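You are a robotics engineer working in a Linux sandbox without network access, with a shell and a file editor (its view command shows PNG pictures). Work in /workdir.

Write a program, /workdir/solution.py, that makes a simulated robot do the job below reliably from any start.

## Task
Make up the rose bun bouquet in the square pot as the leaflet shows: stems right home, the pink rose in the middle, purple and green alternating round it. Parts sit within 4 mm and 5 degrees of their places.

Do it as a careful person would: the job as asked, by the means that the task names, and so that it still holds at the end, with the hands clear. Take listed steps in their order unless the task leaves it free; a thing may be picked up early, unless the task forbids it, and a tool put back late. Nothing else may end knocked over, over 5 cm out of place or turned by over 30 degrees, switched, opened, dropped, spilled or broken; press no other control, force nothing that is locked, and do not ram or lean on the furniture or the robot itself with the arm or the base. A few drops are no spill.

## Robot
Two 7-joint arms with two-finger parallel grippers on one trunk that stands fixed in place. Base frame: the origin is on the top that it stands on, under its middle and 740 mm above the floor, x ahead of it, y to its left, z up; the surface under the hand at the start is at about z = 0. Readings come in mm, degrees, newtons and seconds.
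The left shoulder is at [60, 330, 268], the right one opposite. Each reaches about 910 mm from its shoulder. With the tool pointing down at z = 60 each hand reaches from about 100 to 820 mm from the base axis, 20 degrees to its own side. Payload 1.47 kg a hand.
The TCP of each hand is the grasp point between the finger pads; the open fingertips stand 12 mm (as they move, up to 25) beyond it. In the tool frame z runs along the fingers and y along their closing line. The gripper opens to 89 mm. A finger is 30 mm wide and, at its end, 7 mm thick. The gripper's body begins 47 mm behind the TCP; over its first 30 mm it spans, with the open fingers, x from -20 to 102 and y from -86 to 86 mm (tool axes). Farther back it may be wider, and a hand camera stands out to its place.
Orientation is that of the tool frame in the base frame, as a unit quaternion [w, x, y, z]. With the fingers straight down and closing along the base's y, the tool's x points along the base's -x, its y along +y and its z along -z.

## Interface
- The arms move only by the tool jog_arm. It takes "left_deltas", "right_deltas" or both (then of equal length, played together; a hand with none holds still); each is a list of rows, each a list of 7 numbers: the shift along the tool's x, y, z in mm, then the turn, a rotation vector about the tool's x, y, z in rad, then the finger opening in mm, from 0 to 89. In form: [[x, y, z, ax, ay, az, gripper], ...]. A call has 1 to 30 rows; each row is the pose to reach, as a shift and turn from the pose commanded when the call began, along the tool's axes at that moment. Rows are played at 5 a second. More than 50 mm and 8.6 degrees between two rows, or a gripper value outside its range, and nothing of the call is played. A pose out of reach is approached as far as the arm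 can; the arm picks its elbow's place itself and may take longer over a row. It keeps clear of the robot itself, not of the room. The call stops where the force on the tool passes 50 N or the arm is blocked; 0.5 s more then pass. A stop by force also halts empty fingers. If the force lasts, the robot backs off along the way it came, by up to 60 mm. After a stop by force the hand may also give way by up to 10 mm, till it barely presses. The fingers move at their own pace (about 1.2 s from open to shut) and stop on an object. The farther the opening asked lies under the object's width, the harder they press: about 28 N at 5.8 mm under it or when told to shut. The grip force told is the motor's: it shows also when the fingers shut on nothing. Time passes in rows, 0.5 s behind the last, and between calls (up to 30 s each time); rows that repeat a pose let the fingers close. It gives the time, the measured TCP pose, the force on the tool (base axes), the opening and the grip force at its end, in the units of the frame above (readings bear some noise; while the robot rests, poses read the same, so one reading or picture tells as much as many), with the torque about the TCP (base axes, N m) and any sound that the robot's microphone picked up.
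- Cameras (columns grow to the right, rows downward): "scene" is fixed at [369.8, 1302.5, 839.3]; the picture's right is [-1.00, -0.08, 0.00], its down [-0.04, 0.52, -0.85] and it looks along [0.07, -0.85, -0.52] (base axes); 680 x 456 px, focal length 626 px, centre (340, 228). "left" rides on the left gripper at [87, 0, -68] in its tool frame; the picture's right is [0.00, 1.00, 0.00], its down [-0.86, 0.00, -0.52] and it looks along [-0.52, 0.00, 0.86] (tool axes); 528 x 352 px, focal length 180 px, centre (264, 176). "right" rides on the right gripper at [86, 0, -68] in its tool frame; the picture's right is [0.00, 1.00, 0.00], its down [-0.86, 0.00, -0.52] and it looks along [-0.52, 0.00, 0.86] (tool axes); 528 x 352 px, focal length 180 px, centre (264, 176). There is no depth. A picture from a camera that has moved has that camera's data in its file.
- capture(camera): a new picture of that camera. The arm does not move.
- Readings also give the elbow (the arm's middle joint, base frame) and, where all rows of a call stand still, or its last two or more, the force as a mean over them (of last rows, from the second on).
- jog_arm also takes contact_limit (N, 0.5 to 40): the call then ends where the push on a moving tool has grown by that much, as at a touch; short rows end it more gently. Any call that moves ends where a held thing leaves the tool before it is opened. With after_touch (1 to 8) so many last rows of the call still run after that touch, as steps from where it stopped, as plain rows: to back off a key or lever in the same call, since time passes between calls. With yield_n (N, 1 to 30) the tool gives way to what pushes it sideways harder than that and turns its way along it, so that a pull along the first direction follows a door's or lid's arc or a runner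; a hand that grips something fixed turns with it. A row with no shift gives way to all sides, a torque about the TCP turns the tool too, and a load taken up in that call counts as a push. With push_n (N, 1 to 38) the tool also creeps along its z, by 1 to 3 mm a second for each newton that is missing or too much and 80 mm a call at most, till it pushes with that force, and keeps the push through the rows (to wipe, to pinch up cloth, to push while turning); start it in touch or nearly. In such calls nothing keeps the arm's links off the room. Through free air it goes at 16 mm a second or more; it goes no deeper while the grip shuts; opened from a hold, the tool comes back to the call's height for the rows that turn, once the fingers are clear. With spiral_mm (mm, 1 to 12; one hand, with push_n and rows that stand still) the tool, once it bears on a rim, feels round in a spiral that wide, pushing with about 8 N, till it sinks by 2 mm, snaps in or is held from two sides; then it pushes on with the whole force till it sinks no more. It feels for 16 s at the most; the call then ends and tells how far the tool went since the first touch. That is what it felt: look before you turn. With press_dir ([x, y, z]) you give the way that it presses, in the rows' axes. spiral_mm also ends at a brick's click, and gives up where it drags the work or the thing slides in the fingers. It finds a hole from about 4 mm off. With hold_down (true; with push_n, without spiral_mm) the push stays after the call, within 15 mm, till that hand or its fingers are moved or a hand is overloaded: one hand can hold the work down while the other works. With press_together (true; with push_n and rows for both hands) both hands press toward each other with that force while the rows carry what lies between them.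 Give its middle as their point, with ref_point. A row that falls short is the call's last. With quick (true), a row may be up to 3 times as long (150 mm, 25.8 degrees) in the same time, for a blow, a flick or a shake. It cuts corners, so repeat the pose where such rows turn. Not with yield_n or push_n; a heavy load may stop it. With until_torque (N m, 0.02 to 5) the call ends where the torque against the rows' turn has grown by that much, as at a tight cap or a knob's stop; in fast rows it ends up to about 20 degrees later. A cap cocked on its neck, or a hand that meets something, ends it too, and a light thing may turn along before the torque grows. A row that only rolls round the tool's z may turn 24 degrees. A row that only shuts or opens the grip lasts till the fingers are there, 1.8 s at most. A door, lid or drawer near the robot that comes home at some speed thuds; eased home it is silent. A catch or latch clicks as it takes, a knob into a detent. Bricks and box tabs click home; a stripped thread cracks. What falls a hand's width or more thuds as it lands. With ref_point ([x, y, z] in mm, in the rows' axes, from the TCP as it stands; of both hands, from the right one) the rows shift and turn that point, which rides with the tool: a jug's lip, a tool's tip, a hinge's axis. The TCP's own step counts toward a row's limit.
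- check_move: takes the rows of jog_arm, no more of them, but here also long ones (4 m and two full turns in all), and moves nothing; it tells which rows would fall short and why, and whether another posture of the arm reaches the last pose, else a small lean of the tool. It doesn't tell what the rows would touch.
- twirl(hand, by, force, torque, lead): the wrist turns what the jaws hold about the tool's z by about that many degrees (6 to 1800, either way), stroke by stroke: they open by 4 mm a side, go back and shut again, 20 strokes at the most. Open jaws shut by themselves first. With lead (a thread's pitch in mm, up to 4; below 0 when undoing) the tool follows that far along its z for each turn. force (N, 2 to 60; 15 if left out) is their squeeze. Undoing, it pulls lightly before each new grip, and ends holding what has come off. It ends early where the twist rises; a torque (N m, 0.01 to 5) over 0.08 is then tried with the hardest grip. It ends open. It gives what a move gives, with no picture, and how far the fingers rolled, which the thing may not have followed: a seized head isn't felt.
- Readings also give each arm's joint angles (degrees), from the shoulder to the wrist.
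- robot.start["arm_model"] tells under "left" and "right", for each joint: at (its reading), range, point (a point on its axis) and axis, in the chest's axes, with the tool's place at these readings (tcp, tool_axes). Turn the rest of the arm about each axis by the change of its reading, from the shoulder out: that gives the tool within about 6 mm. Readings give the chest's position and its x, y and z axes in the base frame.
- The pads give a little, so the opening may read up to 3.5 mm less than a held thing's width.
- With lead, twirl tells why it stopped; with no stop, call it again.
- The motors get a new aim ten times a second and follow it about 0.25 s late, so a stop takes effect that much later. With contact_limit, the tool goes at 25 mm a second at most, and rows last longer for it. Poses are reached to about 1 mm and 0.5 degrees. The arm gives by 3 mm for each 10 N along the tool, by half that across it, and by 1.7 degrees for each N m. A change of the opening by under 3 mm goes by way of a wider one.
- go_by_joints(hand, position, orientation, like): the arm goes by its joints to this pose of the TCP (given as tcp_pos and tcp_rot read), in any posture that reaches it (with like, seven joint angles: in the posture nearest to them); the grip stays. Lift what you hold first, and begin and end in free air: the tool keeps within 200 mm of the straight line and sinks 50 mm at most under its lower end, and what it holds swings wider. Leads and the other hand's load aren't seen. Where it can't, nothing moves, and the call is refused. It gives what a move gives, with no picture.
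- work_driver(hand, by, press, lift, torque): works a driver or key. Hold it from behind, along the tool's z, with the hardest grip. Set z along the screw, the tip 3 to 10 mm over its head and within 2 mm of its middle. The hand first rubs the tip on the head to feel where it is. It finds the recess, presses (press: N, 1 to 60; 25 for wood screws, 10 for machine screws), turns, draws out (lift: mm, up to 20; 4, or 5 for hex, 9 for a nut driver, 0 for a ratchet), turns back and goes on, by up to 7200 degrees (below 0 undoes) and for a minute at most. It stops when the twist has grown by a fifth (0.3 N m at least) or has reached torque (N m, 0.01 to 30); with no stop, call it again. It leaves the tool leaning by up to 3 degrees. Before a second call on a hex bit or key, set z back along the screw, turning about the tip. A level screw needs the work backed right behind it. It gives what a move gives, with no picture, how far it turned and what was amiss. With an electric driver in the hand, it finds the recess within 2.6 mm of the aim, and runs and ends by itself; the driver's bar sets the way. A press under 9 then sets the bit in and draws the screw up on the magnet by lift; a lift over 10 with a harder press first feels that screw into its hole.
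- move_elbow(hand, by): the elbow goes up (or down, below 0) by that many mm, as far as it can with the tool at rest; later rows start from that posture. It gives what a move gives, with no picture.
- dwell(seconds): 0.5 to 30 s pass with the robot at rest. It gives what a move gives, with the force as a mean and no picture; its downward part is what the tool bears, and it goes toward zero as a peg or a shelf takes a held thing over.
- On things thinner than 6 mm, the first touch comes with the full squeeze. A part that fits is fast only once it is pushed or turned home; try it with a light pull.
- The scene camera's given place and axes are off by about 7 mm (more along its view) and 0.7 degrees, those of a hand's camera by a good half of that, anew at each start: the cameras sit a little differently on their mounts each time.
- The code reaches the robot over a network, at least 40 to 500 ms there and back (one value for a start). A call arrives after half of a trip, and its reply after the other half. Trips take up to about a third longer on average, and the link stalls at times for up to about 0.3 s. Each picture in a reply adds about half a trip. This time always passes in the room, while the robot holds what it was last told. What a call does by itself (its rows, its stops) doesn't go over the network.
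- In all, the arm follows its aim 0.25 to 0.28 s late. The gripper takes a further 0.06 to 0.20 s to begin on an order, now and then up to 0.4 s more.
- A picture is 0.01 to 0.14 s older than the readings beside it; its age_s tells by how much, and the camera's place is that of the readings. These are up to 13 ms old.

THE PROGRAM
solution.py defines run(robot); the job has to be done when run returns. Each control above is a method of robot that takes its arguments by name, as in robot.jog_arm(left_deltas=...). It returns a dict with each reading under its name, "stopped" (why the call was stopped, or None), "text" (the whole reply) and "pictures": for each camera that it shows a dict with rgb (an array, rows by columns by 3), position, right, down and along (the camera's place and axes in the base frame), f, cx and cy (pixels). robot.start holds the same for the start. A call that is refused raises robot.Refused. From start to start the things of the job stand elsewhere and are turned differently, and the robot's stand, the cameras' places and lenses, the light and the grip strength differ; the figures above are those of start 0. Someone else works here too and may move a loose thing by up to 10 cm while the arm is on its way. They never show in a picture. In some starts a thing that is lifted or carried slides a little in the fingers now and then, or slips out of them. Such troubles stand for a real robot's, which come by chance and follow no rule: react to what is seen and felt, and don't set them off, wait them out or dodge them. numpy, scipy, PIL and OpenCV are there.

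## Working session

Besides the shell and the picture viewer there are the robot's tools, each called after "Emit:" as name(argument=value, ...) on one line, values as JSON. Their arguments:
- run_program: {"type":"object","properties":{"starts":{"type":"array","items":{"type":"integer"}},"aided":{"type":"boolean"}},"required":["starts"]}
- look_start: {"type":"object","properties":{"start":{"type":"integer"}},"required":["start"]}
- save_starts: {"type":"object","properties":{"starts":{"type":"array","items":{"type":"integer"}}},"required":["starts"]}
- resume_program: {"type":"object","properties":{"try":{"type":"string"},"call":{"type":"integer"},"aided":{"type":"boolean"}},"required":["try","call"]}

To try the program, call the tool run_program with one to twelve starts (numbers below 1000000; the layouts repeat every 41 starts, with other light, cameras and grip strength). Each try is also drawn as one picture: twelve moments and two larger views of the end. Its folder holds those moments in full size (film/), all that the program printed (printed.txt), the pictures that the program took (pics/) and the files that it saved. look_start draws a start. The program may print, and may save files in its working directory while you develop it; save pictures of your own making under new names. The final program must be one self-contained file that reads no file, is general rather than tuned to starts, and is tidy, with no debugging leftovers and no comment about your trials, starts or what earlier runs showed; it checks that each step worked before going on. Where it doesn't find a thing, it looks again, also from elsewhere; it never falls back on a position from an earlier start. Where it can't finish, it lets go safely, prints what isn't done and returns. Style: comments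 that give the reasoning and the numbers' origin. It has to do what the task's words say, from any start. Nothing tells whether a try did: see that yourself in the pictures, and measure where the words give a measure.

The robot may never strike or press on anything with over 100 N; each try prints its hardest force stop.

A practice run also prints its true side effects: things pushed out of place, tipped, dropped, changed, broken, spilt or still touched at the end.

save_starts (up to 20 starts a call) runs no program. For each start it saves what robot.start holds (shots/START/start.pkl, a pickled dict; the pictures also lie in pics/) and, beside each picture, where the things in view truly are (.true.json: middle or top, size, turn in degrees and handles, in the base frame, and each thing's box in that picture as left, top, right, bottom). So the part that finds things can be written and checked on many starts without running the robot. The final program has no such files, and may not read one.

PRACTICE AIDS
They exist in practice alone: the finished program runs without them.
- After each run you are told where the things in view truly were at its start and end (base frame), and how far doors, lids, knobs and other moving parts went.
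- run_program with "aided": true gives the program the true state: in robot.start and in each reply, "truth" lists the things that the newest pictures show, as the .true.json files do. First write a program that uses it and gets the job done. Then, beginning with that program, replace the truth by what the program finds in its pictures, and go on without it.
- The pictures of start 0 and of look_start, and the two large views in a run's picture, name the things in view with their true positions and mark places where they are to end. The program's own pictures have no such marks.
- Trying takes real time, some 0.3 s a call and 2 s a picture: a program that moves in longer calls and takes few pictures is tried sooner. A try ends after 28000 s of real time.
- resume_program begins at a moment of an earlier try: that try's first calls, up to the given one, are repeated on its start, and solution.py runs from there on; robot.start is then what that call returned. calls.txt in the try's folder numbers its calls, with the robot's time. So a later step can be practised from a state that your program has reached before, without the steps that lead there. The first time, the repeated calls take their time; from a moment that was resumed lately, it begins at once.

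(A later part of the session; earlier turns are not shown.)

```bash
cd /workdir; cat src/c_parts.py src/d_arm.py
```

```text
# ------------------------------------------------------------------ the parts
# Sizes are measured by fitting outlines to calibrated pictures. Each part's frame has its origin
# in the middle of its lower end and z along its axis.

QUARTERS = pose(R=turn(np.outer(np.radians([0, 90, 180, 270]), UP)))
POT_TOP, POT_FLOOR = 87.0, 46.0
RACK_HALF, BOARD_HALF, LEAFLET_HALF = (160, 35, 20), (115, 85, 4), (210, 96.5, 132.5)
STEM_LENGTH, HOLDER_TOP, CUP_DEPTH = 115.0, 162.5, 13.0

# The sockets' mouths: they lean out toward the corners of the holder's plate.
SOCKET_TILT, SOCKET_DEPTH = 22.5 * DEG, 31.0
SOCKETS = (QUARTERS @ pose(R=turn(45 * DEG * UP)) @ pose([31.1, 0, 43.8], turn([0, SOCKET_TILT, 0])))

# A leaf's middle line and half width, as (radius, half width, z); one grows toward each side.
LEAF = np.array([(12, 1, 10), (21.5, 6, 47.8), (29.2, 10.7, 65.6), (41.7, 16.6, 85),
                 (53.1, 16.9, 92.8), (65.9, 10.9, 95.2), (76.5, 2, 92.2)])


def cup_shape(rim):
    return lathe((rim, 26.3), (rim - 13.3, 25), (rim - 22.7, 7))


def cup_bulk(rim):
    """Cylinders (z0, z1, radius) round a cup; the fingers measure it as 54.6 mm across."""
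    return [(rim - 14, rim, 27.3), (rim - 19, rim, 20), (rim - 27, rim, 10)]


def cup_balls(rim):
    return np.vstack([np.c_[ring(21, rim - 6.5, 16), np.full(16, 7)], [(0, 0, rim - 12, 14)]])


class Part:
    """A loose thing. shape: convex pieces as cameras see it; bulk and balls: as arms avoid it."""
    roughness = 0.0  # pixels by which the real outline strays from the shape's

    def __init__(self, T, colour=None):
        self.T, self.colour = T, colour or self.colour

    @property
    def centre(self):
        return carry(self.T, self.middle * UP)

    @property
    def tilt(self):
        return angle_between(self.T[:3, 2], UP)

    def pieces(self):
        return [carry(self.T, piece) for piece in self.shape]

    def solids(self):
        return [Cylinder(self.T, *sizes) for sizes in self.bulk]


class Pot(Part):
    name, colour, middle = "pot", "white", 50.0
    shape = [np.vstack([square(44.2, 44.2, 0, 7.5), square(50.1, 50.1, 86, 7.5)])]

    def solids(self):
        return [Box(self.T @ pose(UP * POT_TOP / 2), (50, 50, POT_TOP / 2))]


class Stem(Part):
    name, colour, middle = "stem", "stem", 85.0
    shape = [cup_shape(STEM_LENGTH), lathe((92.3, 7), (83.7, 3.35)),
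             lathe((0, 2), (3, 3.35), (90, 3.35))]
    bulk = cup_bulk(STEM_LENGTH) + [(0, 90, 3.3)]
    balls = np.vstack([cup_balls(STEM_LENGTH), chain(3 * UP, 87 * UP, 13, 3.3)])


class Holder(Part):
    name, colour, middle = "holder", "stem", 95.0
    leaves = [carry(T, np.vstack([LEAF[i:i + 2], LEAF[i:i + 2] * [1, -1, 1]]))
              for T in QUARTERS for i in range(len(LEAF) - 1)]
    shape = [cup_shape(HOLDER_TOP), lathe((12, 4.2), (142, 4.2)),
             np.vstack([square(41.8, 41.8, 2.2, 6), square(41.8, 41.8, 11.7, 6)])] + leaves
    bulk = cup_bulk(HOLDER_TOP) + [(0, 140, 4.2), (0, 47, 39)]
    leaf_points = np.vstack([carry(T, p * [1, side, 1]) for T in QUARTERS for side in (-0.85, 0, 0.85)
                             for p in (LEAF[1:], (LEAF[1:] + LEAF[:-1]) / 2)])
    leaf_balls = np.c_[leaf_points, np.full(len(leaf_points), 4)]
    balls = np.vstack([cup_balls(HOLDER_TOP), chain(25 * UP, 135 * UP, 8, 6), leaf_balls[::3]]
                      + [carry_balls(T, chain((36, -36, 6), (36, 24, 6), 6, 6)) for T in QUARTERS])

    def solids(self):
        return super().solids() + [Box(self.T @ pose(6 * UP), (42, 42, 6)),
                                   Balls(carry_balls(self.T, self.leaf_balls))]


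class Rose(Part):
    middle, roughness = 19.0, 1.0
    shape = [lathe((0, 17.5), (6, 19.6), (17, 21.2), (26, 19.5), (36, 12.5), (40.5, 7))]
    bulk = [(0, 30, 22), (0, 41, 15)]
    balls = np.vstack([np.c_[ring(12, 8, 8), np.full(8, 8)], [(0, 0, 21, 21)]])

    @property
    def name(self):
        return self.colour + " rose"


# ------------------------------------------------------------------ the robot's body
# Sizes come from the data sheet and from pictures of one arm taken by the other.

OPEN = 89.0
CAMERA = pose([86.5, 0, -67.5],
              Rotation.from_matrix(np.array([[0, 1, 0], [-0.856, 0, -0.517],
                                             [-0.517, 0, 0.856]]).T).as_matrix())

# The mast between the arms: foot, plate, leaning pole, head.
MAST = [Cylinder(pose(), 0, 75, 55), Box(pose([-20, 0, 85]), (95, 34, 20)),
        rod([-5, 0, 100], [-150, 0, 720], 24), Box(pose([-110, 0, 820]), (130, 90, 130))]
MAST_BALLS = np.vstack([chain([0, 0, 35], [0, 0, 60], 2, 55), chain([50, 0, 88], [-90, 0, 88], 5, 32),
                        chain([-5, 0, 100], [-150, 0, 720], 20, 26)])

# Balls on the left arm's links 1 to 6 with all joints at zero, from its foot; the right arm is
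# its mirror image.
LINK_BALLS = [
    [(0, -10, 268, 62)],
    [(0, -82, 268, 56), (0, -85, 330, 50), (0, -72, 392, 54), (0, -8, 405, 58)],
    [(3, 0, 470, 54), (30, 0, 525, 56), (52, -10, 561, 58)],
    [(52, 75, 561, 56), (20, 75, 615, 52), (-15, 62, 660, 54), (-25, 0, 675, 58)],
    [(-25, 0, 745, 52), (-25, 30, 800, 48), (-25, 62, 850, 44), (-25, 62, 904, 50)],
    [(-25, 0, 904, 52), (-65, 0, 893, 50), (-101, 0, 890, 52), (-101, 0, 945, 45)]]


def finger_tip(width):
    """How far the tips stand beyond the TCP: the fingers swing on links 55 mm long."""
    return np.sqrt(55 ** 2 - (width / 2 - 9) ** 2) - 30.0


def hand_balls(width):
    """The gripper at this opening, in its tool frame."""
    tip, inner = finger_tip(width), width / 2
    joint = np.array([inner + 10, tip - 46])
    knee = np.array([np.interp(width, [0, 50, OPEN], [46, 67, 80]),
                     np.interp(width, [0, 50, OPEN], [-42, -52, -67])])
    side = [(x, inner + 3.6, tip - back, 3.8) for x in (-12, -4, 4, 12)
            for back in (3.5, 11, 19, 27, 35)]
    side += [(x, inner + 7, tip, 0) for x in (-15, 15)] + [(x, inner, tip, 0) for x in (-15, 15)]
    side += [(x, inner + 9, tip - back, 5.5) for x in (-4, 4) for back in (16, 26, 36)]
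    side += [(x, *joint, 10) for x in (-7, 7)] + [(0, *knee, 11), (0, *(joint + knee) / 2, 11)]
    side += [(x, y, -63, 18) for x in (-7, 18) for y in (12, 37)]
    side += [(2, 23, -90, 34), (0, 18, -125, 39), (0, 42, -163, 13)]
    middle = [(0, 0, -165, 42), (-44, 0, -90, 22), (-44, 0, -110, 22),
              (94, 0, -82, 22), (70, 0, -101, 12), (50, 0, -114, 12)]
    return np.vstack([side, np.multiply(side, [1, -1, 1, 1]), middle])


class Arm:
    """Kinematics of one arm from the model in robot.start; all methods take stacks."""

    def __init__(self, start, hand):
        model, chest = start["arm_model"][hand], np.array(start["chest position"], float)
        self.low, self.high = np.radians(model["range"]).T
        self.points, self.axes = np.array(model["point"]) + chest, unit(model["axis"])
        self.tool = pose(model["tcp"] + chest,
                         Rotation.from_matrix(np.transpose(model["tool_axes"])).as_matrix())
        # Restate the model with all joints at zero, where LINK_BALLS are given.
        links = self.links(-np.radians([model["at"]]))[0]
        self.points = np.array([carry(T, p) for T, p in zip(links, self.points)])
        self.axes = np.array([T[:3, :3] @ a for T, a in zip(links, self.axes)])
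        self.tool = links[6] @ self.tool
        self.foot = self.points[0] * [1, 1, 0]
        self.link_balls = [np.multiply(b, [1, np.sign(self.foot[1]), 1, 1]) + np.r_[self.foot, 0]
                           for b in LINK_BALLS]
        self.column = [Cylinder(pose(self.foot), 0, 250, 52), Cylinder(pose(self.foot), 0, 22, 68),
                       Box(pose(self.foot + [-75, 0, 35]), (35, 35, 35))]
        self.column_balls = chain(self.foot + 20 * UP, self.foot + 230 * UP, 7, 52)
        # A table of elbow-up postures gives the numerical solver its first guesses.
        rng = np.random.default_rng(0)
        q = rng.uniform(self.low + 0.15, self.high - 0.15, (80000, 7))
        q[:, 1], q[:, 2] = rng.uniform(-1.3, 1.6, len(q)), rng.normal(0, 0.3, len(q))
        T = self.forward(q)
        useful = (T[:, 2, 3] > -50) & (T[:, 2, 3] < 600) & (T[:, 2, 2] < 0.5)
        self.guesses, self.guess_tree = q[useful], cKDTree(self.key(T[useful]))

    @staticmethod
    def key(T):
        return np.c_[T[:, :3, 3] - 200 * T[:, :3, 2], 200 * T[:, :3, 2], 120 * T[:, :3, 0]]

    def links(self, q):
        """(n, 7, 4, 4): how each link has moved from the model's posture."""
        T, out = np.eye(4), []
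        for i, (axis, point) in enumerate(zip(self.axes, self.points)):
            K = np.cross(np.eye(3), axis)
            s, c = np.sin(q[:, i, None, None]), np.cos(q[:, i, None, None])
            R = np.eye(3) + s * K + (1 - c) * (K @ K)
            T = T @ pose(point - R @ point, R)
            out.append(T)
        return np.stack(out, 1)

    def forward(self, q):
        return self.links(np.atleast_2d(q))[:, 6] @ self.tool

    def track(self, T, q, rounds=12):
        """Postures near q that reach the poses T, and which of them do."""
        q = np.array(q, float)
        live = np.arange(len(q))
        error = np.zeros(len(q))
        for k in range(rounds + 1):
            links = self.links(q[live])
            now = links[:, 6] @ self.tool
            # 300 mm of shift weigh as much as a radian of turn.
            e = np.c_[(T[live, :3, 3] - now[:, :3, 3]) / 300,
                      turn_of(T[live, :3, :3] @ now[:, :3, :3].swapaxes(1, 2))]
            error[live] = np.linalg.norm(e, axis=1)
            go_on = error[live] > 5e-4
            if k == rounds or not go_on.any():
                break
            live, links, now, e = live[go_on], links[go_on], now[go_on], e[go_on]
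            axes = (links[..., :3, :3] @ self.axes[..., None])[..., 0]
            points = (links[..., :3, :3] @ self.points[..., None])[..., 0] + links[..., :3, 3]
            Jt = np.concatenate([np.cross(axes, now[:, None, :3, 3] - points) / 300, axes], 2)
            # A joint near its limit is left to rest; the spare seventh joint takes over.
            ease = np.clip(self.margins(q[live]) / 0.3, 0.05, 1)[..., None]
            step = (ease * Jt @ np.linalg.solve(Jt.swapaxes(1, 2) @ (ease * Jt) + 0.001 * np.eye(6),
                                                e[..., None]))[..., 0]
            step *= np.minimum(1, 0.5 / np.abs(step).max(1))[:, None]
            q[live] = np.clip(q[live] + step, self.low + 0.07, self.high - 0.07)
        return q, error < 2e-3

    def margins(self, q):
        return np.minimum(q - self.low, self.high - q)

    def postures(self, T, tries=3):
        """Postures that reach the poses T: (index of the pose, posture) for each one found."""
        index = np.repeat(np.arange(len(T)), tries)
        if not len(T):
            return index, np.zeros((0, 7))
        nearest = self.guess_tree.query(self.key(T), tries)[1].ravel()
        q, ok = self.track(T[index], self.guesses[nearest], 18)
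        return index[ok], q[ok]

    def in_reach(self, T):
        """A cheap test: the wrist's axis lies 247 mm behind the TCP, within 725 of the shoulder."""
        return dist(T[:, :3, 3] - 247 * T[:, :3, 2], self.points[0]) < 724

    def awkwardness(self, q):
        """Cost of a posture: elbow swung aside, a joint near its limit, the arm stretched out."""
        tight = np.maximum(0.3 - self.margins(q), 0)
        return (2 * np.maximum(np.abs(q[:, 2]) - 0.3, 0) + 8 * tight.sum(1)
                + 3 * np.maximum(0.9 - q[:, 3], 0) + 2 * np.maximum(0.35 - np.abs(q[:, 5]), 0))

    def balls(self, q):
        """(n, m, 4) balls of the links, from the shoulder out."""
        links = self.links(np.atleast_2d(q))
        return np.concatenate([carry_balls(links[:, i], b)
                               for i, b in enumerate(self.link_balls)], 1)

    def own_clearance(self, links, hand):
        """Of the hand (balls) and the forearm from this arm's own column and upper arm."""
        hand = hand[:, hand[0, :, 3] > 9]
        outer = np.concatenate([links[:, 12:], hand], 1)
        gaps = (np.linalg.norm(hand[:, :, None, :3] - links[:, None, :8, :3], axis=3)
                - hand[:, :, None, 3] - links[:, None, :8, 3])
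        return np.minimum(clearance(outer, self.column), gaps.min((1, 2)))
```

```bash
cd /workdir; cat src/e_view.py
```

```text
# ------------------------------------------------------------------ pictures

def ramp(x, zero, one):
    return np.clip((x - zero) / (one - zero), 0, 1)


# Colours are told by a = ln(red / green) and b = ln(blue / green), which shading leaves alone.
# With the wood balanced to WOOD, white lies at (0.04, -0.11), the stems' green at (-0.57, -0.62),
# the green roses at (-0.15, -1.5), pink at (0.56, 0.02) and purple at (0.32, 0.42).
WOOD = np.array([0.27, -0.50])
LIKENESS = {
    "wood": lambda a, b, g: ramp(a - b, 0.38, 0.52) * ramp(a, 0.04, 0.12) * ramp(b, -0.14, -0.24)
    * ramp(g, 25, 40),
    "stem": lambda a, b, g: ramp(a, -0.05, -0.25) * ramp(b - 1.1 * a, -0.85, -0.55),
    "green": lambda a, b, g: ramp(b - 1.1 * a, -0.55, -0.9) * ramp(a, 0.12, 0.0),
    "pink": lambda a, b, g: ramp(a, 0.25, 0.42) * ramp(b, -0.3, -0.15) * ramp(a - b, 0.15, 0.32),
    "purple": lambda a, b, g: ramp(b, 0.05, 0.22) * ramp(a - b, 0.32, 0.15) * ramp(a, 0.03, 0.13),
    "white": lambda a, b, g: ramp(a - b, 0.55, 0.35) * ramp(a, -0.2, -0.08) * ramp(g, 45, 75),
    # A wall's fine detail stays under 0.006 of its brightness; the patterned floor has over 0.018.
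    "plain": lambda a, b, g: ramp(roughness(g, 21), 0.014, 0.008),
    # The rack is of the table's colour, but has no grain to speak of; its holes are dark dots.
    "smooth": lambda a, b, g: ramp(roughness(g, 5), 0.05, 0.015) * LIKENESS["wood"](a, b, g),
    "dot": lambda a, b, g: ramp(g / cv2.medianBlur(g.astype(np.uint8), 9).clip(1), 0.9, 0.6)}


class Camera:
    """What is learnt about one camera: its colour cast and how it really sits on its mount."""

    def __init__(self, picture, tcp=None):
        a, b, g = chroma(picture["rgb"], (0, 0))
        wood = (a - b > 0.45) & (a > 0.05) & (g > 40) & (g < 200)
        self.cast = np.median([a[wood], b[wood]], axis=1) - WOOD if wood.sum() > 2000 else (0, 0)
        self.mount = np.eye(4)
        # A hand camera's told place is off by a steady few mm against the reading of the TCP.
        self.offset = np.zeros(3)
        if tcp is not None:
            self.offset = tcp - View(picture, self).tool[:3, 3]


def chroma(rgb, cast):
    r, g, b = cv2.split(cv2.GaussianBlur(rgb.astype(np.float32), (0, 0), 0.6) + 4)
    return np.log(r / g) - float(cast[0]), np.log(b / g) - float(cast[1]), g


def roughness(g, size):
    detail = np.abs(np.log(g / cv2.GaussianBlur(g, (0, 0), 2.5)))
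    return cv2.medianBlur(np.minimum(1000 * detail, 255).astype(np.uint8), size) / np.float32(1000)


def sample(image, uv, how=cv2.INTER_LINEAR):
    """The image's values at pixel places uv (..., 2); zero outside it."""
    flat = np.clip(uv.reshape(-1, 2), -1e4, 1e4)
    rows = np.zeros((len(flat) // 256 + 1, 256, 2), np.float32)
    rows.reshape(-1, 2)[:len(flat)] = flat
    values = cv2.remap(image, rows, None, how)
    return values.reshape((-1,) + image.shape[2:])[:len(flat)].reshape(uv.shape[:-1] + image.shape[2:])


def hand_outline(width):
    """Convex pieces of the gripper that its own camera sees, in the tool frame."""
    def block(x, y, z):
        return np.array(np.meshgrid(x, y, z)).reshape(3, -1).T

    tip, inner = finger_tip(width), width / 2
    side = [block((-16, 16), (inner, inner + 7), (tip - 42, tip)),
            block((-10, 10), (inner, inner + 14), (tip - 42, tip - 11)),
            np.vstack([block((-16, 16), (inner + 2, inner + 19), (tip - 38,)),
                       block((-16, 16), (0.6 * inner - 8, inner + 55), (-55,))])]
    return side + [p * [1, -1, 1] for p in side] + [block((-24, 36), (-55, 55), (-75, -46))]


class View:
    """One picture with its camera.

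    width: the opening of the hand that carries it; body: balls of the robot that may be in the way.
    """

    def __init__(self, picture, camera, width=None, body=()):
        axes = np.column_stack([picture["right"], picture["down"], picture["along"]])
        self.told = pose(picture["position"] + camera.offset, Rotation.from_matrix(axes).as_matrix())
        self.tool = self.told @ inverse(CAMERA)
        self.rgb, self.camera, self.width, self.body = picture["rgb"], camera, width, body
        # Pixel centres lie on whole numbers, half a pixel off the given centre's count.
        self.f, self.centre = picture["f"], np.array([picture["cx"], picture["cy"]]) - 0.5
        self.maps, self.drawn_for = {}, None

    @property
    def T(self):
        return self.told @ self.camera.mount

    @property
    def eye(self):
        return self.T[:3, 3]

    def local(self, points):
        T = self.T
        return (points - T[:3, 3]) @ T[:3, :3]

    def project(self, points):
        p = self.local(points)
        return p[..., :2] / np.maximum(p[..., 2:], 1e-3) * self.f + self.centre

    def on_level(self, uv, z=0.0):
        """Where the rays through the pixels uv meet the level plane at height z."""
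        T = self.T
        rays = np.c_[(uv - self.centre) / self.f, np.ones(len(uv))] @ T[:3, :3].T
        return T[:3, 3] + rays * (z - T[2, 3]) / np.minimum(rays[:, 2:], -1e-3)

    def like(self, colour):
        """0 to 1 for each pixel: how much it looks like that colour."""
        if colour not in self.maps:
            self.maps[colour] = LIKENESS[colour](*chroma(self.rgb, self.camera.cast))
        return self.maps[colour]

    def sight(self):
        """For each pixel, how far one sees before the robot is in the way; 0 on the own gripper."""
        if self.drawn_for is not self.camera.mount:
            far = np.full(self.rgb.shape[:2], 5000, np.float32)
            for ball in sorted(self.body, key=lambda ball: -dist(ball[:3], self.eye)):
                rim = carry(pose(ball[:3], frame(ball[:3] - self.eye)), ring(1.05 * ball[3], 0, 12))
                if self.local(rim)[:, 2].max() > 20:
                    fill(far, self.project(rim), dist(ball[:3], self.eye))
            if self.width is not None:
                for piece in hand_outline(self.width):
                    fill(far, self.project(carry(self.tool, piece)), 0)
            self.far = cv2.erode(far, np.ones((5, 5), np.uint8), borderValue=0)
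            self.drawn_for = self.camera.mount
        return self.far

    def sees(self, points):
        """Which points are in the picture and not behind the robot."""
        return sample(self.sight(), self.project(points), cv2.INTER_NEAREST) > dist(points, self.eye)


def fill(image, uv, value):
    hull = cv2.convexHull(np.clip(uv * 8, -2e5, 2e5).astype(np.int32))
    cv2.fillConvexPoly(image, hull, value, shift=3)


def table_matches(views, cell=1.5):
    """Pixel pairs (view, uv, view, uv) that show the same spot of the table's grain.

    The pictures are laid flat on the table first, so that their patches look alike.
    """
    eyes = np.array([v.eye for v in views])
    low, high = eyes.min(0) - 400, eyes.max(0) + 400
    grid = np.dstack(np.meshgrid(np.arange(low[0], high[0], cell), np.arange(low[1], high[1], cell), 0))
    flat = []
    for v in views:
        uv = v.project(grid).astype(np.float32)
        grey = cv2.remap(np.log(v.rgb[..., 1].astype(np.float32) + 8), uv, None, cv2.INTER_CUBIC)
        grain = cv2.GaussianBlur(grey, (0, 0), 1) - cv2.GaussianBlur(grey, (0, 0), 5)
        wood = ((v.like("wood") > 0.3) & (v.sight() > 4000)).astype(np.uint8)
        wood = cv2.remap(wood, uv, None, cv2.INTER_NEAREST) * (dist(grid, v.eye) < 1.7 * v.eye[2])
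        flat.append((np.clip(128 + 500 * grain, 0, 255).astype(np.uint8),
                     cv2.erode(wood, np.ones((25, 25), np.uint8))))
    pairs = []
    for i, (image, wood) in enumerate(flat):
        for j, (other, other_wood) in enumerate(flat[:i]):
            if not (wood & other_wood).any():
                continue
            a = cv2.goodFeaturesToTrack(image, 120, 0.05, 12, mask=wood & other_wood, blockSize=15)
            if a is None:
                continue
            b, found, unlike = cv2.calcOpticalFlowPyrLK(image, other, a, None, winSize=(25, 25),
                                                        maxLevel=2)
            good = (found[:, 0] == 1) & (unlike[:, 0] < 16)
            if good.sum() >= 4:
                a, b = (grid[0, 0] + np.c_[p[good, 0] * cell, np.zeros(good.sum())] for p in (a, b))
                pairs.append((views[i], views[i].project(a), views[j], views[j].project(b)))
    return pairs


def calibrate(views):
    """Find how the hand cameras sit on their mounts: the table's grain must agree in all views.

    Returns the number of spots that agree within 0.6 mm for each camera.
    """
    cameras = list(dict.fromkeys(v.camera for v in views))
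    x = np.concatenate([np.r_[c.mount[:3, 3], 300 * turn_of(c.mount[:3, :3])] for c in cameras])

    def misfit(x):
        for camera, m in zip(cameras, x.reshape(-1, 6)):
            camera.mount = pose(m[:3], turn(m[3:] / 300))
        # The last terms hold weakly to the told place, which is good to some 4 mm.
        return np.concatenate([(v.on_level(a) - w.on_level(b))[:, :2].ravel()
                               for v, a, w, b in pairs] + [x / 20])

    for scale in (2.0, 0.4):
        pairs = table_matches(views)
        x = least_squares(misfit, x, loss="cauchy", f_scale=scale, max_nfev=25).x
        misfit(x)
    return {c: sum((dist(v.on_level(a), w.on_level(b)) < 0.6).sum()
                   for v, a, w, b in pairs if c in (v.camera, w.camera)) for c in cameras}


# ------------------------------------------------------------------ fitting a shape to pictures

def outline(view, pieces, alike, blockers):
    """Points on the outline of a union of convex pieces: places, pixels and outward normals.

    Left out are points against other pieces of the same colour (alike), and those behind the
    robot or behind one of the solids (blockers).
    """
    painted = np.zeros(view.rgb.shape[:2], np.uint8)
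    found = [(np.zeros((0, 3)), np.zeros((0, 2)), np.zeros((0, 2)))]
    for i, piece in enumerate(pieces + alike):
        if view.local(piece)[:, 2].min() < 15:
            continue
        uv = view.project(piece)
        fill(painted, uv, 1)
        if i >= len(pieces) or np.ptp(uv, axis=0).max() > 1500:
            continue
        order = cv2.convexHull(uv.astype(np.float32), returnPoints=False)[:, 0]
        following = np.roll(order, -1)
        sides = uv[following] - uv[order]
        lengths = np.linalg.norm(sides, axis=1)
        at = np.arange(1.0, lengths.sum(), 2.0)
        k = np.searchsorted(np.cumsum(lengths), at)
        back = ((np.cumsum(lengths)[k] - at) / lengths[k])[:, None]
        places = back * piece[order[k]] + (1 - back) * piece[following[k]]
        found.append((places, view.project(places), unit(sides[k, ::-1] * [1, -1])))
    places, uv, normals = (np.concatenate(column) for column in zip(*found))
    keep = view.sees(places)
    for out in (2, 3.5):
        keep &= sample(painted, uv + out * normals, cv2.INTER_NEAREST) == 0
    places, uv, normals = places[keep], uv[keep], normals[keep]
    steps = np.geomspace(2, 130, 14)[:, None]
    rays = places[:, None] + steps * unit(view.eye - places)[:, None]
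    keep = clearance(np.dstack([rays, np.zeros(rays.shape[:2])]), blockers, 1) > 0
    return places[keep], uv[keep], normals[keep]


def find_edges(view, colour, uv, normals, reach):
    """How far out along each normal (pixels) the colour ends, and whether it clearly does."""
    steps = np.arange(-reach - 4, reach + 4.01, 0.5)
    lines = uv[:, None] + steps[:, None] * normals[:, None]
    like = sample(view.like(colour), lines)
    drop = ndimage.correlate1d(like, [1, 1, 1, 0, 0, 0, -1, -1, -1], axis=1, mode="nearest") / 3
    best = 8 + (drop - 0.25 * np.abs(steps) / (reach + 1))[:, 8:-8].argmax(1)
    rows = np.arange(len(uv))[:, None]
    clear = (drop[rows[:, 0], best] > 0.35) & (sample(view.sight(), lines)[rows[:, 0], best + 2] > 0)
    # Likeness is not linear in a blurred edge; the steepest change of the raw colour is.
    # Brightness counts less than hue there, since the wood's grain is mostly brightness.
    rgb = sample(view.rgb.astype(np.float32), lines)
    rgb -= 0.6 * rgb.mean(2, keepdims=True)
    change = rgb[rows[:, 0], best + 4] - rgb[rows[:, 0], best - 2]
    slope = np.gradient((rgb * change[:, None]).sum(2), axis=1)
    peak = best - 2 + slope[rows, best[:, None] + np.arange(-2, 4)].argmax(1)
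    window = peak[:, None] + np.arange(-2, 3)
    weight = np.maximum(slope[rows, window] - 0.4 * slope[rows, peak[:, None]], 1e-9)
    return (weight * steps[window]).sum(1) / weight.sum(1), clear


Fit = namedtuple("Fit", "T share count")


def fit(views, part, T, slack, reaches, alike=(), blockers=()):
    """Move the part from pose T till its outline lies on its colour's edges in all the views.

    slack: how far its middle may be expected to shift (mm) and turn, along its own axes.
    reaches: how many pixels to search for the edges, round by round.
    Tells the pose, the share of the visible outline that lies on an edge, and how many points do.
    """
    pivot = pose(part.middle * UP)
    prior = T = T @ pivot
    stiffness = np.diag(1 / np.square(slack))
    for reach in reaches:
        rows, gaps, total = [], [], 0
        pieces = [carry(T @ inverse(pivot), piece) for piece in part.shape]
        for view in views:
            places, uv, normals = outline(view, pieces, list(alike), blockers)
            total += len(uv)
            if not len(uv):
                continue
            gap, clear = find_edges(view, part.colour, uv, normals, reach)
            p, n = view.local(places[clear]), normals[clear]
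            pull = np.c_[n, -(n * p[:, :2]).sum(1) / p[:, 2]] * view.f / p[:, 2:]
            pull = pull @ view.T[:3, :3].T @ T[:3, :3]
            rows.append(np.c_[pull, np.cross(carry(inverse(T), places[clear]), pull)])
            gaps.append(gap[clear])
        if sum(map(len, gaps)) < 8:
            return Fit(prior @ inverse(pivot), 0.0, 0)
        J, gap = np.concatenate(rows), np.concatenate(gaps)
        off = inverse(T) @ prior
        off = np.r_[off[:3, 3], turn_of(off[:3, :3])]
        step = np.zeros(6)
        for scale in part.roughness + np.geomspace(reach, max(reach / 4, 0.5), 5):
            weight = 1 / (1 + ((gap - J @ step) / scale) ** 2) ** 2
            step = np.linalg.solve(J.T * weight @ J + stiffness,
                                   J.T @ (weight * gap) + stiffness @ off)
        T = T @ pose(step[:3], turn(step[3:]))
    count = int((np.abs(gap - J @ step) < 1.2 + part.roughness).sum())
    return Fit(T @ inverse(pivot), count / total, count)
```

```bash
cd /workdir; cat src/f_find.py src/g_hand.py src/h_room.py
```

```text
# ------------------------------------------------------------------ finding the table

FLOOR_DEPTH = 740.0


def plan_grid(low, high, cell, z=0.0):
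    """Points of a level grid, rows along y and columns along x."""
    return np.dstack(np.meshgrid(np.arange(low[0], high[0], cell), np.arange(low[1], high[1], cell), z))


def votes(views, colours, points, blur=0.0):
    """For each point, its mean likeness to the colours in the views that see it.

    Near views count more. Also tells how many views see each point.
    """
    total = np.zeros(points.shape[:-1] + (len(colours),))
    weights, seen = np.zeros((2,) + points.shape[:-1])
    for view in views:
        like = np.dstack([view.like(colour) for colour in colours])
        like = cv2.GaussianBlur(like, (0, 0), blur).reshape(like.shape) if blur else like
        uv, far = view.project(points), dist(points, view.eye)
        sees = sample(view.sight(), uv, cv2.INTER_NEAREST) > far
        weight = sees * np.minimum(1, (550 / far) ** 2)
        total += weight[..., None] * sample(like, uv)
        weights += weight
        seen += sees
    return *np.moveaxis(total, -1, 0) / np.maximum(weights, 1e-6), seen


def find_table(views, feet):
    """The table's corners, and a wall along each edge where something plain is seen instead of the floor."""
    grid = plan_grid((-900, -1400), (1600, 1400), 8)
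    wood, seen = votes(views, ["wood"], grid)
    labels, _ = ndimage.label(ndimage.binary_opening((wood > 0.5) & (seen >= 2), iterations=2))
    sizes = np.bincount(labels.ravel())
    # Things on the table may cut its picture in pieces; each large piece belongs to it.
    top = (labels > 0) & (sizes[labels] > 0.1 * sizes[1:].max(initial=0))
    if top.sum() < 2000:
        raise Trouble("the table is not to be seen")
    corners = np.c_[cv2.boxPoints(cv2.minAreaRect(grid[top][:, :2].astype(np.float32))), np.zeros(4)]
    walls = []
    for a, b in zip(corners, np.roll(corners, -1, 0)):
        out = unit((a + b) / 2 - corners.mean(0))
        beyond = np.linspace(a, b, 60)[3:-3, None] + np.arange(40, 300, 20)[:, None] * out
        plain, beside = [], []
        for view in views:
            seen = beyond[view.sees(beyond)]
            plain += list(sample(view.like("plain"), view.project(seen)))
            # The rays that tell most are those that would reach the floor close beside this edge.
            floor = seen + (seen - view.eye) * FLOOR_DEPTH / view.eye[2] - (a + b) / 2
            beside += list((np.abs(floor @ unit(b - a)) < dist(a, b) / 2 + 200) & (floor @ out < 1300))
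        plain = np.compress(beside, plain) if sum(beside) >= 50 else plain
        if len(plain) < 50 or np.mean(plain) > 0.06:
            # A wall cannot stand within the 155 mm that a shoulder sweeps.
            walls.append(Convex([-out], [-max(out @ a - 10, (feet @ out).max() + 155)]))
    return corners, walls


# ------------------------------------------------------------------ finding things on it

def oblong(half_x, half_y, x0=0.0, y0=0.0):
    return lambda x, y: (np.abs(x - x0) < half_x) & (np.abs(y - y0) < half_y)


def border(half_x, half_y, width):
    return lambda x, y: oblong(half_x + width, half_y + width)(x, y) & ~oblong(half_x, half_y)(x, y)


def rack_holes(x, y):
    return np.hypot(np.abs(np.abs(x) - 82) - 41, y) < 4


def filled(colour, z, half_x, half_y, weight, width=16):
    return [(colour, z, oblong(half_x, half_y), weight), (colour, z, border(half_x, half_y, width), -weight)]


# How the rectangular things look from above: (colour, height, area, weight of its mean likeness).
POT_LOOK = (filled("wood", 80, 50, 50, -1) + [("white", 80, oblong(50, 50), 0.5),
                                              ("purple", 42, border(42, 42, 10), 2)])
BOARD_LOOK = filled("wood", 8, *BOARD_HALF[:2], -1) + [("white", 8, oblong(*BOARD_HALF[:2]), 0.5)]
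RACK_LOOK = filled("smooth", 40, 155, 30, 1, 12) + [("dot", 40, rack_holes, 0.5)]
LEAFLET_LOOK = [("wood", 0, oblong(*LEAFLET_HALF[:2]), -2), ("wood", 0, oblong(210, 10, 0, -106), 1),
                ("wood", 0, oblong(10, 60, -220, -36), 0.5), ("wood", 0, oblong(10, 60, 220, -36), 0.5)]


def locate(views, look, low, high, cell, angles, on_table):
    """Where, between low and high, a thing with that look fits best: its pose and score."""
    maps = {}
    for colour, z, _, _ in look:
        if (colour, z) not in maps:
            grid = plan_grid(low - 240, high + 240, cell, z)
            like, seen = votes(views, [colour], grid)
            # What is unseen or off the table speaks neither for a thing nor against it.
            known = (seen > 1) & on_table(grid, 0)
            maps[colour, z] = np.where(known, like, 0.5 * (colour == "wood")).astype(np.float32)
    half = cell * (235 // cell)
    offsets = plan_grid((-half, -half), (half + 1, half + 1), cell)
    inside = ((grid >= low) & (grid <= high))[..., :2].all(2)
    best = (None, -np.inf)
    for angle in angles:
        x, y, _ = np.moveaxis(offsets @ turn(angle * UP), 2, 0)
        kernels = dict.fromkeys(maps, 0)
        for colour, z, area, weight in look:
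            kernels[colour, z] += weight * area(x, y) / max(area(x, y).sum(), 1)
        score = np.where(inside, sum(cv2.filter2D(maps[key], -1, kernels[key]) for key in maps), -9)
        if score.max() > best[1]:
            best = pose(grid.reshape(-1, 3)[score.argmax()] * [1, 1, 0], turn(angle * UP)), score.max()
    return best


def find_rectangle(views, look, symmetry, corners, on_table):
    """Search the whole table coarsely, then finely round the best place."""
    T, _ = locate(views, look, corners.min(0), corners.max(0), 6, np.radians(range(0, symmetry, 4)), on_table)
    angles = np.arctan2(T[1, 0], T[0, 0]) + np.radians(np.arange(-4, 4.1, 0.5))
    return locate(views, look, T[:3, 3] - 14, T[:3, 3] + 14, 2, angles, on_table)


def directions(n):
    """n directions spread evenly over the sphere."""
    z = np.linspace(1, -1, n)
    return heading(np.arange(n) * np.pi * (3 - 5 ** 0.5)) * np.sqrt(1 - z ** 2)[:, None] + np.outer(z, UP)


def densest(views, colour, near):
    """The middle of the blob of that colour near a point."""
    steps = np.arange(-24, 25, 4.0)
    cube = near + np.stack(np.meshgrid(steps, steps, steps), -1)
    like = votes(views, [colour], cube)[0]
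    weight = like ** 4 * (dist(cube, near) < 25) + 1e-9
    return (cube * weight[..., None]).sum((0, 1, 2)) / weight.sum()


def stalk_guesses(views, cup, kind):
    """Likely poses of a stem or holder that has its cup there, by which way its rod runs."""
    rim = STEM_LENGTH if kind is Stem else HOLDER_TOP
    axes = directions(2500)
    axes = axes[cup[2] - (rim - 9) * axes[:, 2] > (-6 if kind is Stem else -12)]
    T = pose(cup, frame(axes)) @ pose((9 - rim) * UP)
    score = votes(views, ["stem"], carry(T, np.outer(np.linspace(rim - 38, 15, 8), UP)), 0.8)[0].mean(1)
    if kind is Holder:
        score += 2 * votes(views, ["stem"], carry(T, ring(36, 7, 12)))[0].mean(1)
    guesses = []
    while len(guesses) < 3 and score.max(initial=0) > 0.1:
        best = score.argmax()
        guesses.append(T[best])
        score[angle_between(axes, axes[best]) < 25 * DEG] = 0
    if kind is Holder:
        spins = pose(R=turn(np.outer(np.radians(range(0, 90, 5)), UP)))
        guesses = [T @ spins[votes(views, ["stem"], carry(T @ spins, Holder.leaf_points))[0].mean(1).argmax()]
                   for T in guesses[:1]]
    return guesses


# ------------------------------------------------------------------ moving

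class Hand:
    """One arm with its gripper and camera."""

    def __init__(self, robot, name, room):
        self.robot, self.name, self.room = robot, name, room
        self.arm = Arm(robot.start, name)
        self.camera = Camera(robot.start["pictures"][name], robot.start[name + "_tcp_pos"])
        self.other = None
        self.load = None  # balls of what it holds, in the tool frame
        self.read(robot.start)
        self.opening = min(self.width, OPEN)

    def read(self, reply):
        w, x, y, z = reply[self.name + "_tcp_rot"]
        self.T = pose(reply[self.name + "_tcp_pos"], Rotation.from_quat([x, y, z, w]).as_matrix())
        self.q = np.radians(reply[self.name + "_joint angles"])
        self.width = reply[self.name + "_width"]
        self.force = np.array(reply[self.name + "_ft_force"])

    def look(self):
        picture = self.robot.capture(camera=self.name)["pictures"][self.name]
        body = [self.arm.balls(self.q)[0, :14], self.other.shape(self.other.q), MAST_BALLS,
                self.arm.column_balls, self.other.arm.column_balls]
        return View(picture, self.camera, self.width, np.vstack(body))

    def blank_view(self):
        """A view that tells what this camera can see past its own open fingers."""
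        return View(self.robot.start["pictures"][self.name], self.camera, OPEN)

    def balls(self, width=None, load=None):
        balls = hand_balls(self.width if width is None else width)
        return balls if load is None else np.vstack([balls, load])

    def shape(self, q):
        """The larger balls of this arm and its hand in a posture."""
        hand = hand_balls(OPEN)
        hand = np.vstack([hand[hand[:, 3] > 6], [(0, y, -5, 22) for y in (-48, 48)]])
        return np.vstack([self.arm.balls(q)[0], carry_balls(self.arm.forward(q)[0], hand)])

    def body(self):
        """This arm as obstacles for the other."""
        return self.arm.column + [Balls(self.shape(self.q) + [0, 0, 0, 12])]

    def clearances(self, q, balls, solids):
        """For postures q: the clearance of the hand (balls), and that of the links."""
        links, hand = self.arm.balls(q), carry_balls(self.arm.forward(q), balls)
        return (clearance(hand, solids),
                np.minimum(clearance(links, solids), self.arm.own_clearance(links, hand)))

    def fits(self, q, hand_gap, link_gap):
        hand, links = self.clearances(q[None], self.balls(load=self.load),
                                      self.room.solids() + self.other.body())
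        return hand[0] > hand_gap and links[0] > link_gap

    def jog(self, poses, opening=None, **options):
        """Play the poses as rows. Returns why the call was stopped, or None."""
        if opening is not None:
            self.opening = float(np.clip(opening, 0, OPEN))
        steps = inverse(self.T) @ np.array(poses)
        rows = np.c_[steps[:, :3, 3], turn_of(steps[:, :3, :3]), np.full(len(steps), self.opening)]
        try:
            reply = self.robot.jog_arm(**{self.name + "_deltas": rows.tolist()}, **options)
        except self.robot.Refused as refusal:
            raise Trouble(f"a move of the {self.name} hand was refused: {refusal}")
        self.read(reply)
        return reply["stopped"]

    def line(self, goal, step=25.0, **options):
        """Go straight to the pose. Returns why the call was stopped, or None."""
        start = self.T
        shift, spin = goal[:3, 3] - start[:3, 3], turn_of(goal[:3, :3] @ start[:3, :3].T)
        n = int(np.clip(np.ceil(max(np.linalg.norm(shift) / step, np.linalg.norm(spin) / 0.1)), 1, 30))
        share = np.arange(1, n + 1)[:, None] / n
        return self.jog(pose(start[:3, 3] + share * shift, turn(share * spin) @ start[:3, :3]), **options)

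    def reach(self, goal, step=25.0, **options):
        """Go straight to the pose, and make sure of being there."""
        stopped = self.line(goal, step, **options)
        miss = inverse(goal) @ self.T
        if stopped or np.linalg.norm(miss[:3, 3]) > 3 or np.linalg.norm(turn_of(miss[:3, :3])) > 2.5 * DEG:
            raise Trouble(f"the {self.name} hand fell short ({stopped or 'out of reach'})")

    def grip(self, opening):
        """Move the fingers and wait for them."""
        self.jog([self.T] * 2, opening)

    def route(self, goal, solids):
        """Postures that lead to the goal by straight moves of the joints, clear of the solids.

        A road map of random postures is searched, and only the legs that are wanted get checked.
        """
        balls = self.balls(load=self.load)
        ends = np.array([self.q, goal])
        tips = self.arm.forward(ends)[:, :3, 3]
        hand_room, link_room = self.clearances(ends, balls, solids)

        def free(q):
            # 25 mm all round, but no more than the ends have while the tool is near them.
            hand, links = self.clearances(q, balls, solids)
            away = dist(self.arm.forward(q)[:, None, :3, 3], tips)
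            away += 60 * np.abs(q[:, None] - ends).max(2)
            return ((hand > np.minimum((hand_room - 1.5 + 0.12 * away).min(1), 25))
                    & (links > np.minimum((link_room - 3 + 0.03 * away).min(1), 10)))

        weights = np.array([1.3, 1.3, 1, 1, 0.5, 0.5, 0.25])
        rng = np.random.default_rng(0)
        nodes, blocked, checked = ends, set(), set()
        for spread in (0, 0.25, 0.5, 0.9):
            if spread:
                q = ends[0] + rng.uniform(-0.1, 1.1, (150, 1)).clip(0, 1) * (ends[1] - ends[0])
                q += spread * rng.normal(size=q.shape) * [1, 0.8, 0.5, 0.8, 1, 1, 1]
                q[:, 1] -= 0.5 * spread  # leaning back lifts the hand
                q = np.clip(q, self.arm.low + 0.12, self.arm.high - 0.12)
                nodes = np.vstack([nodes, q[free(q)][:70]])
            cost = dist(nodes[:, None] * weights, nodes * weights) + 0.15
            for i, j in blocked:
                cost[i, j] = 0
            for _ in range(150):
                before = dijkstra(cost, indices=1, return_predecessors=True)[1]
                if before[0] < 0:
                    break
                path = [0]
                while path[-1] != 1:
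                    path.append(before[path[-1]])
                for i, j in zip(path, path[1:]):
                    if (i, j) not in checked:
                        n = 3 + int(np.linalg.norm((nodes[i] - nodes[j]) * weights) / 0.03)
                        q = np.linspace(nodes[i], nodes[j], n)[1:-1]
                        if not (free(q[len(q) // 8::6]).all() and free(q).all()):
                            blocked |= {(i, j), (j, i)}
                            cost[i, j] = cost[j, i] = 0
                            break
                        checked.add((i, j))
                else:
                    return nodes[path[1:]]
        raise NoWay(f"no free way for the {self.name} arm")

    def legs(self, a, b):
        """Split a move of the joints till each leg keeps well within go_by_joints' bounds."""
        tips = self.arm.forward(np.linspace(a, b, 13))[:, :3, 3]
        if (dist(tips, np.linspace(tips[0], tips[-1], 13)).max() < 110
                and tips[:, 2].min() > min(tips[0, 2], tips[-1, 2]) - 30):
            return [b]
        return self.legs(a, (a + b) / 2) + self.legs((a + b) / 2, b)

    def go(self, goal):
        """Bring the arm into the posture by a free way."""
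        if np.abs(goal - self.q).max() < 0.3 * DEG:
            return
        for q in self.route(goal, self.room.solids() + self.other.body()):
            for leg in self.legs(self.q, q):
                T = self.arm.forward(leg)[0]
                x, y, z, w = Rotation.from_matrix(T[:3, :3]).as_quat().tolist()
                try:
                    reply = self.robot.go_by_joints(hand=self.name, position=T[:3, 3].tolist(),
                                                    orientation=[w, x, y, z], like=np.degrees(leg).tolist())
                except self.robot.Refused as refusal:
                    raise NoWay(f"a move of the {self.name} arm was refused: {refusal}")
                self.read(reply)
                if reply["stopped"]:
                    raise Trouble(f"the {self.name} arm was stopped: {reply['stopped']}")

    def try_to_go(self, goal):
        try:
            self.go(goal)
        except NoWay:
            return False
        return True


# ------------------------------------------------------------------ the room

TABLE = Convex([UP], [0])


class Room:
    """What is known of the surroundings, and the looking round that finds it out."""

    def __init__(self, robot):
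        self.hands = [Hand(robot, name, self) for name in HANDS]
        self.hands[0].other, self.hands[1].other = self.hands[::-1]
        self.feet = np.array([hand.arm.foot for hand in self.hands])
        self.rng = np.random.default_rng(0)
        self.corners, self.walls = None, []
        # Till they are found, things may stand anywhere; the tallest, a plant, is 300 mm high.
        self.things = [Blanket(300, self.feet)]

    def solids(self):
        return [TABLE] + MAST + self.walls + self.things

    def on_table(self, points, margin):
        sides = unit(self.corners[[1, 3]] - self.corners[0])
        half = dist(self.corners[[1, 3]], self.corners[0]) / 2
        return (np.abs((points - self.corners.mean(0)) @ sides.T) < half - margin).all(-1)

    def first_look(self):
        """Rise and turn each wrist round: that shows the table and the walls, with the arms still."""
        views = []
        for hand in self.hands:
            hand.line(shifted(hand.T, UP * max(400 - hand.T[2, 3], 0)), 45)
        for hand in self.hands:
            for roll in np.radians([135, 45, -45, -135]) * (1 if hand.q[6] > 0 else -1):
                if hand.try_to_go(np.r_[hand.q[:6], roll]):
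                    views.append(hand.look())
        self.corners, self.walls = find_table(views, self.feet)
        return views

    def look_round(self, views, more):
        """Add views from high up, each where it shows most of what has been seen least."""
        cells = plan_grid(self.corners.min(0), self.corners.max(0), 50).reshape(-1, 3)
        cells = cells[self.on_table(cells, 10) & (dist(cells[:, None], self.feet).min(1) < 900)]

        def worth(view, points):
            return view.sees(points) * np.minimum(1, (520 / dist(points, view.eye)) ** 4)

        stations = []
        for hand in self.hands:
            n, view = 300, hand.blank_view()
            T = pose(self.rng.choice(cells, n) + UP * self.rng.uniform(355, 420, (n, 1)),
                     frame(np.tile(-UP, (n, 1)), heading(self.rng.uniform(0, 2 * np.pi, n))))
            T = T[hand.arm.in_reach(T)]
            for i, q in zip(*hand.arm.postures(T, 1)):
                stations.append((hand, q, worth(view, carry(view.tool @ inverse(T[i]), cells))
                                 / (1 + hand.arm.awkwardness(q[None])[0] / 3)))
        cover = sum((worth(view, cells) for view in views), np.zeros(len(cells)))
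        for _ in range(more):
            # Each camera needs seven views or so to be calibrated.
            few = {hand: sum(v.camera is hand.camera for v in views) < 7 for hand in self.hands}
            stations.sort(key=lambda s: (s[2] @ np.exp(-cover / 1.5)) * (1 + few[s[0]]))
            while stations:
                hand, q, _ = stations.pop()
                if hand.fits(q, 25, 15) and hand.try_to_go(q):
                    views.append(hand.look())
                    cover += worth(views[-1], cells)
                    break
        return views
```

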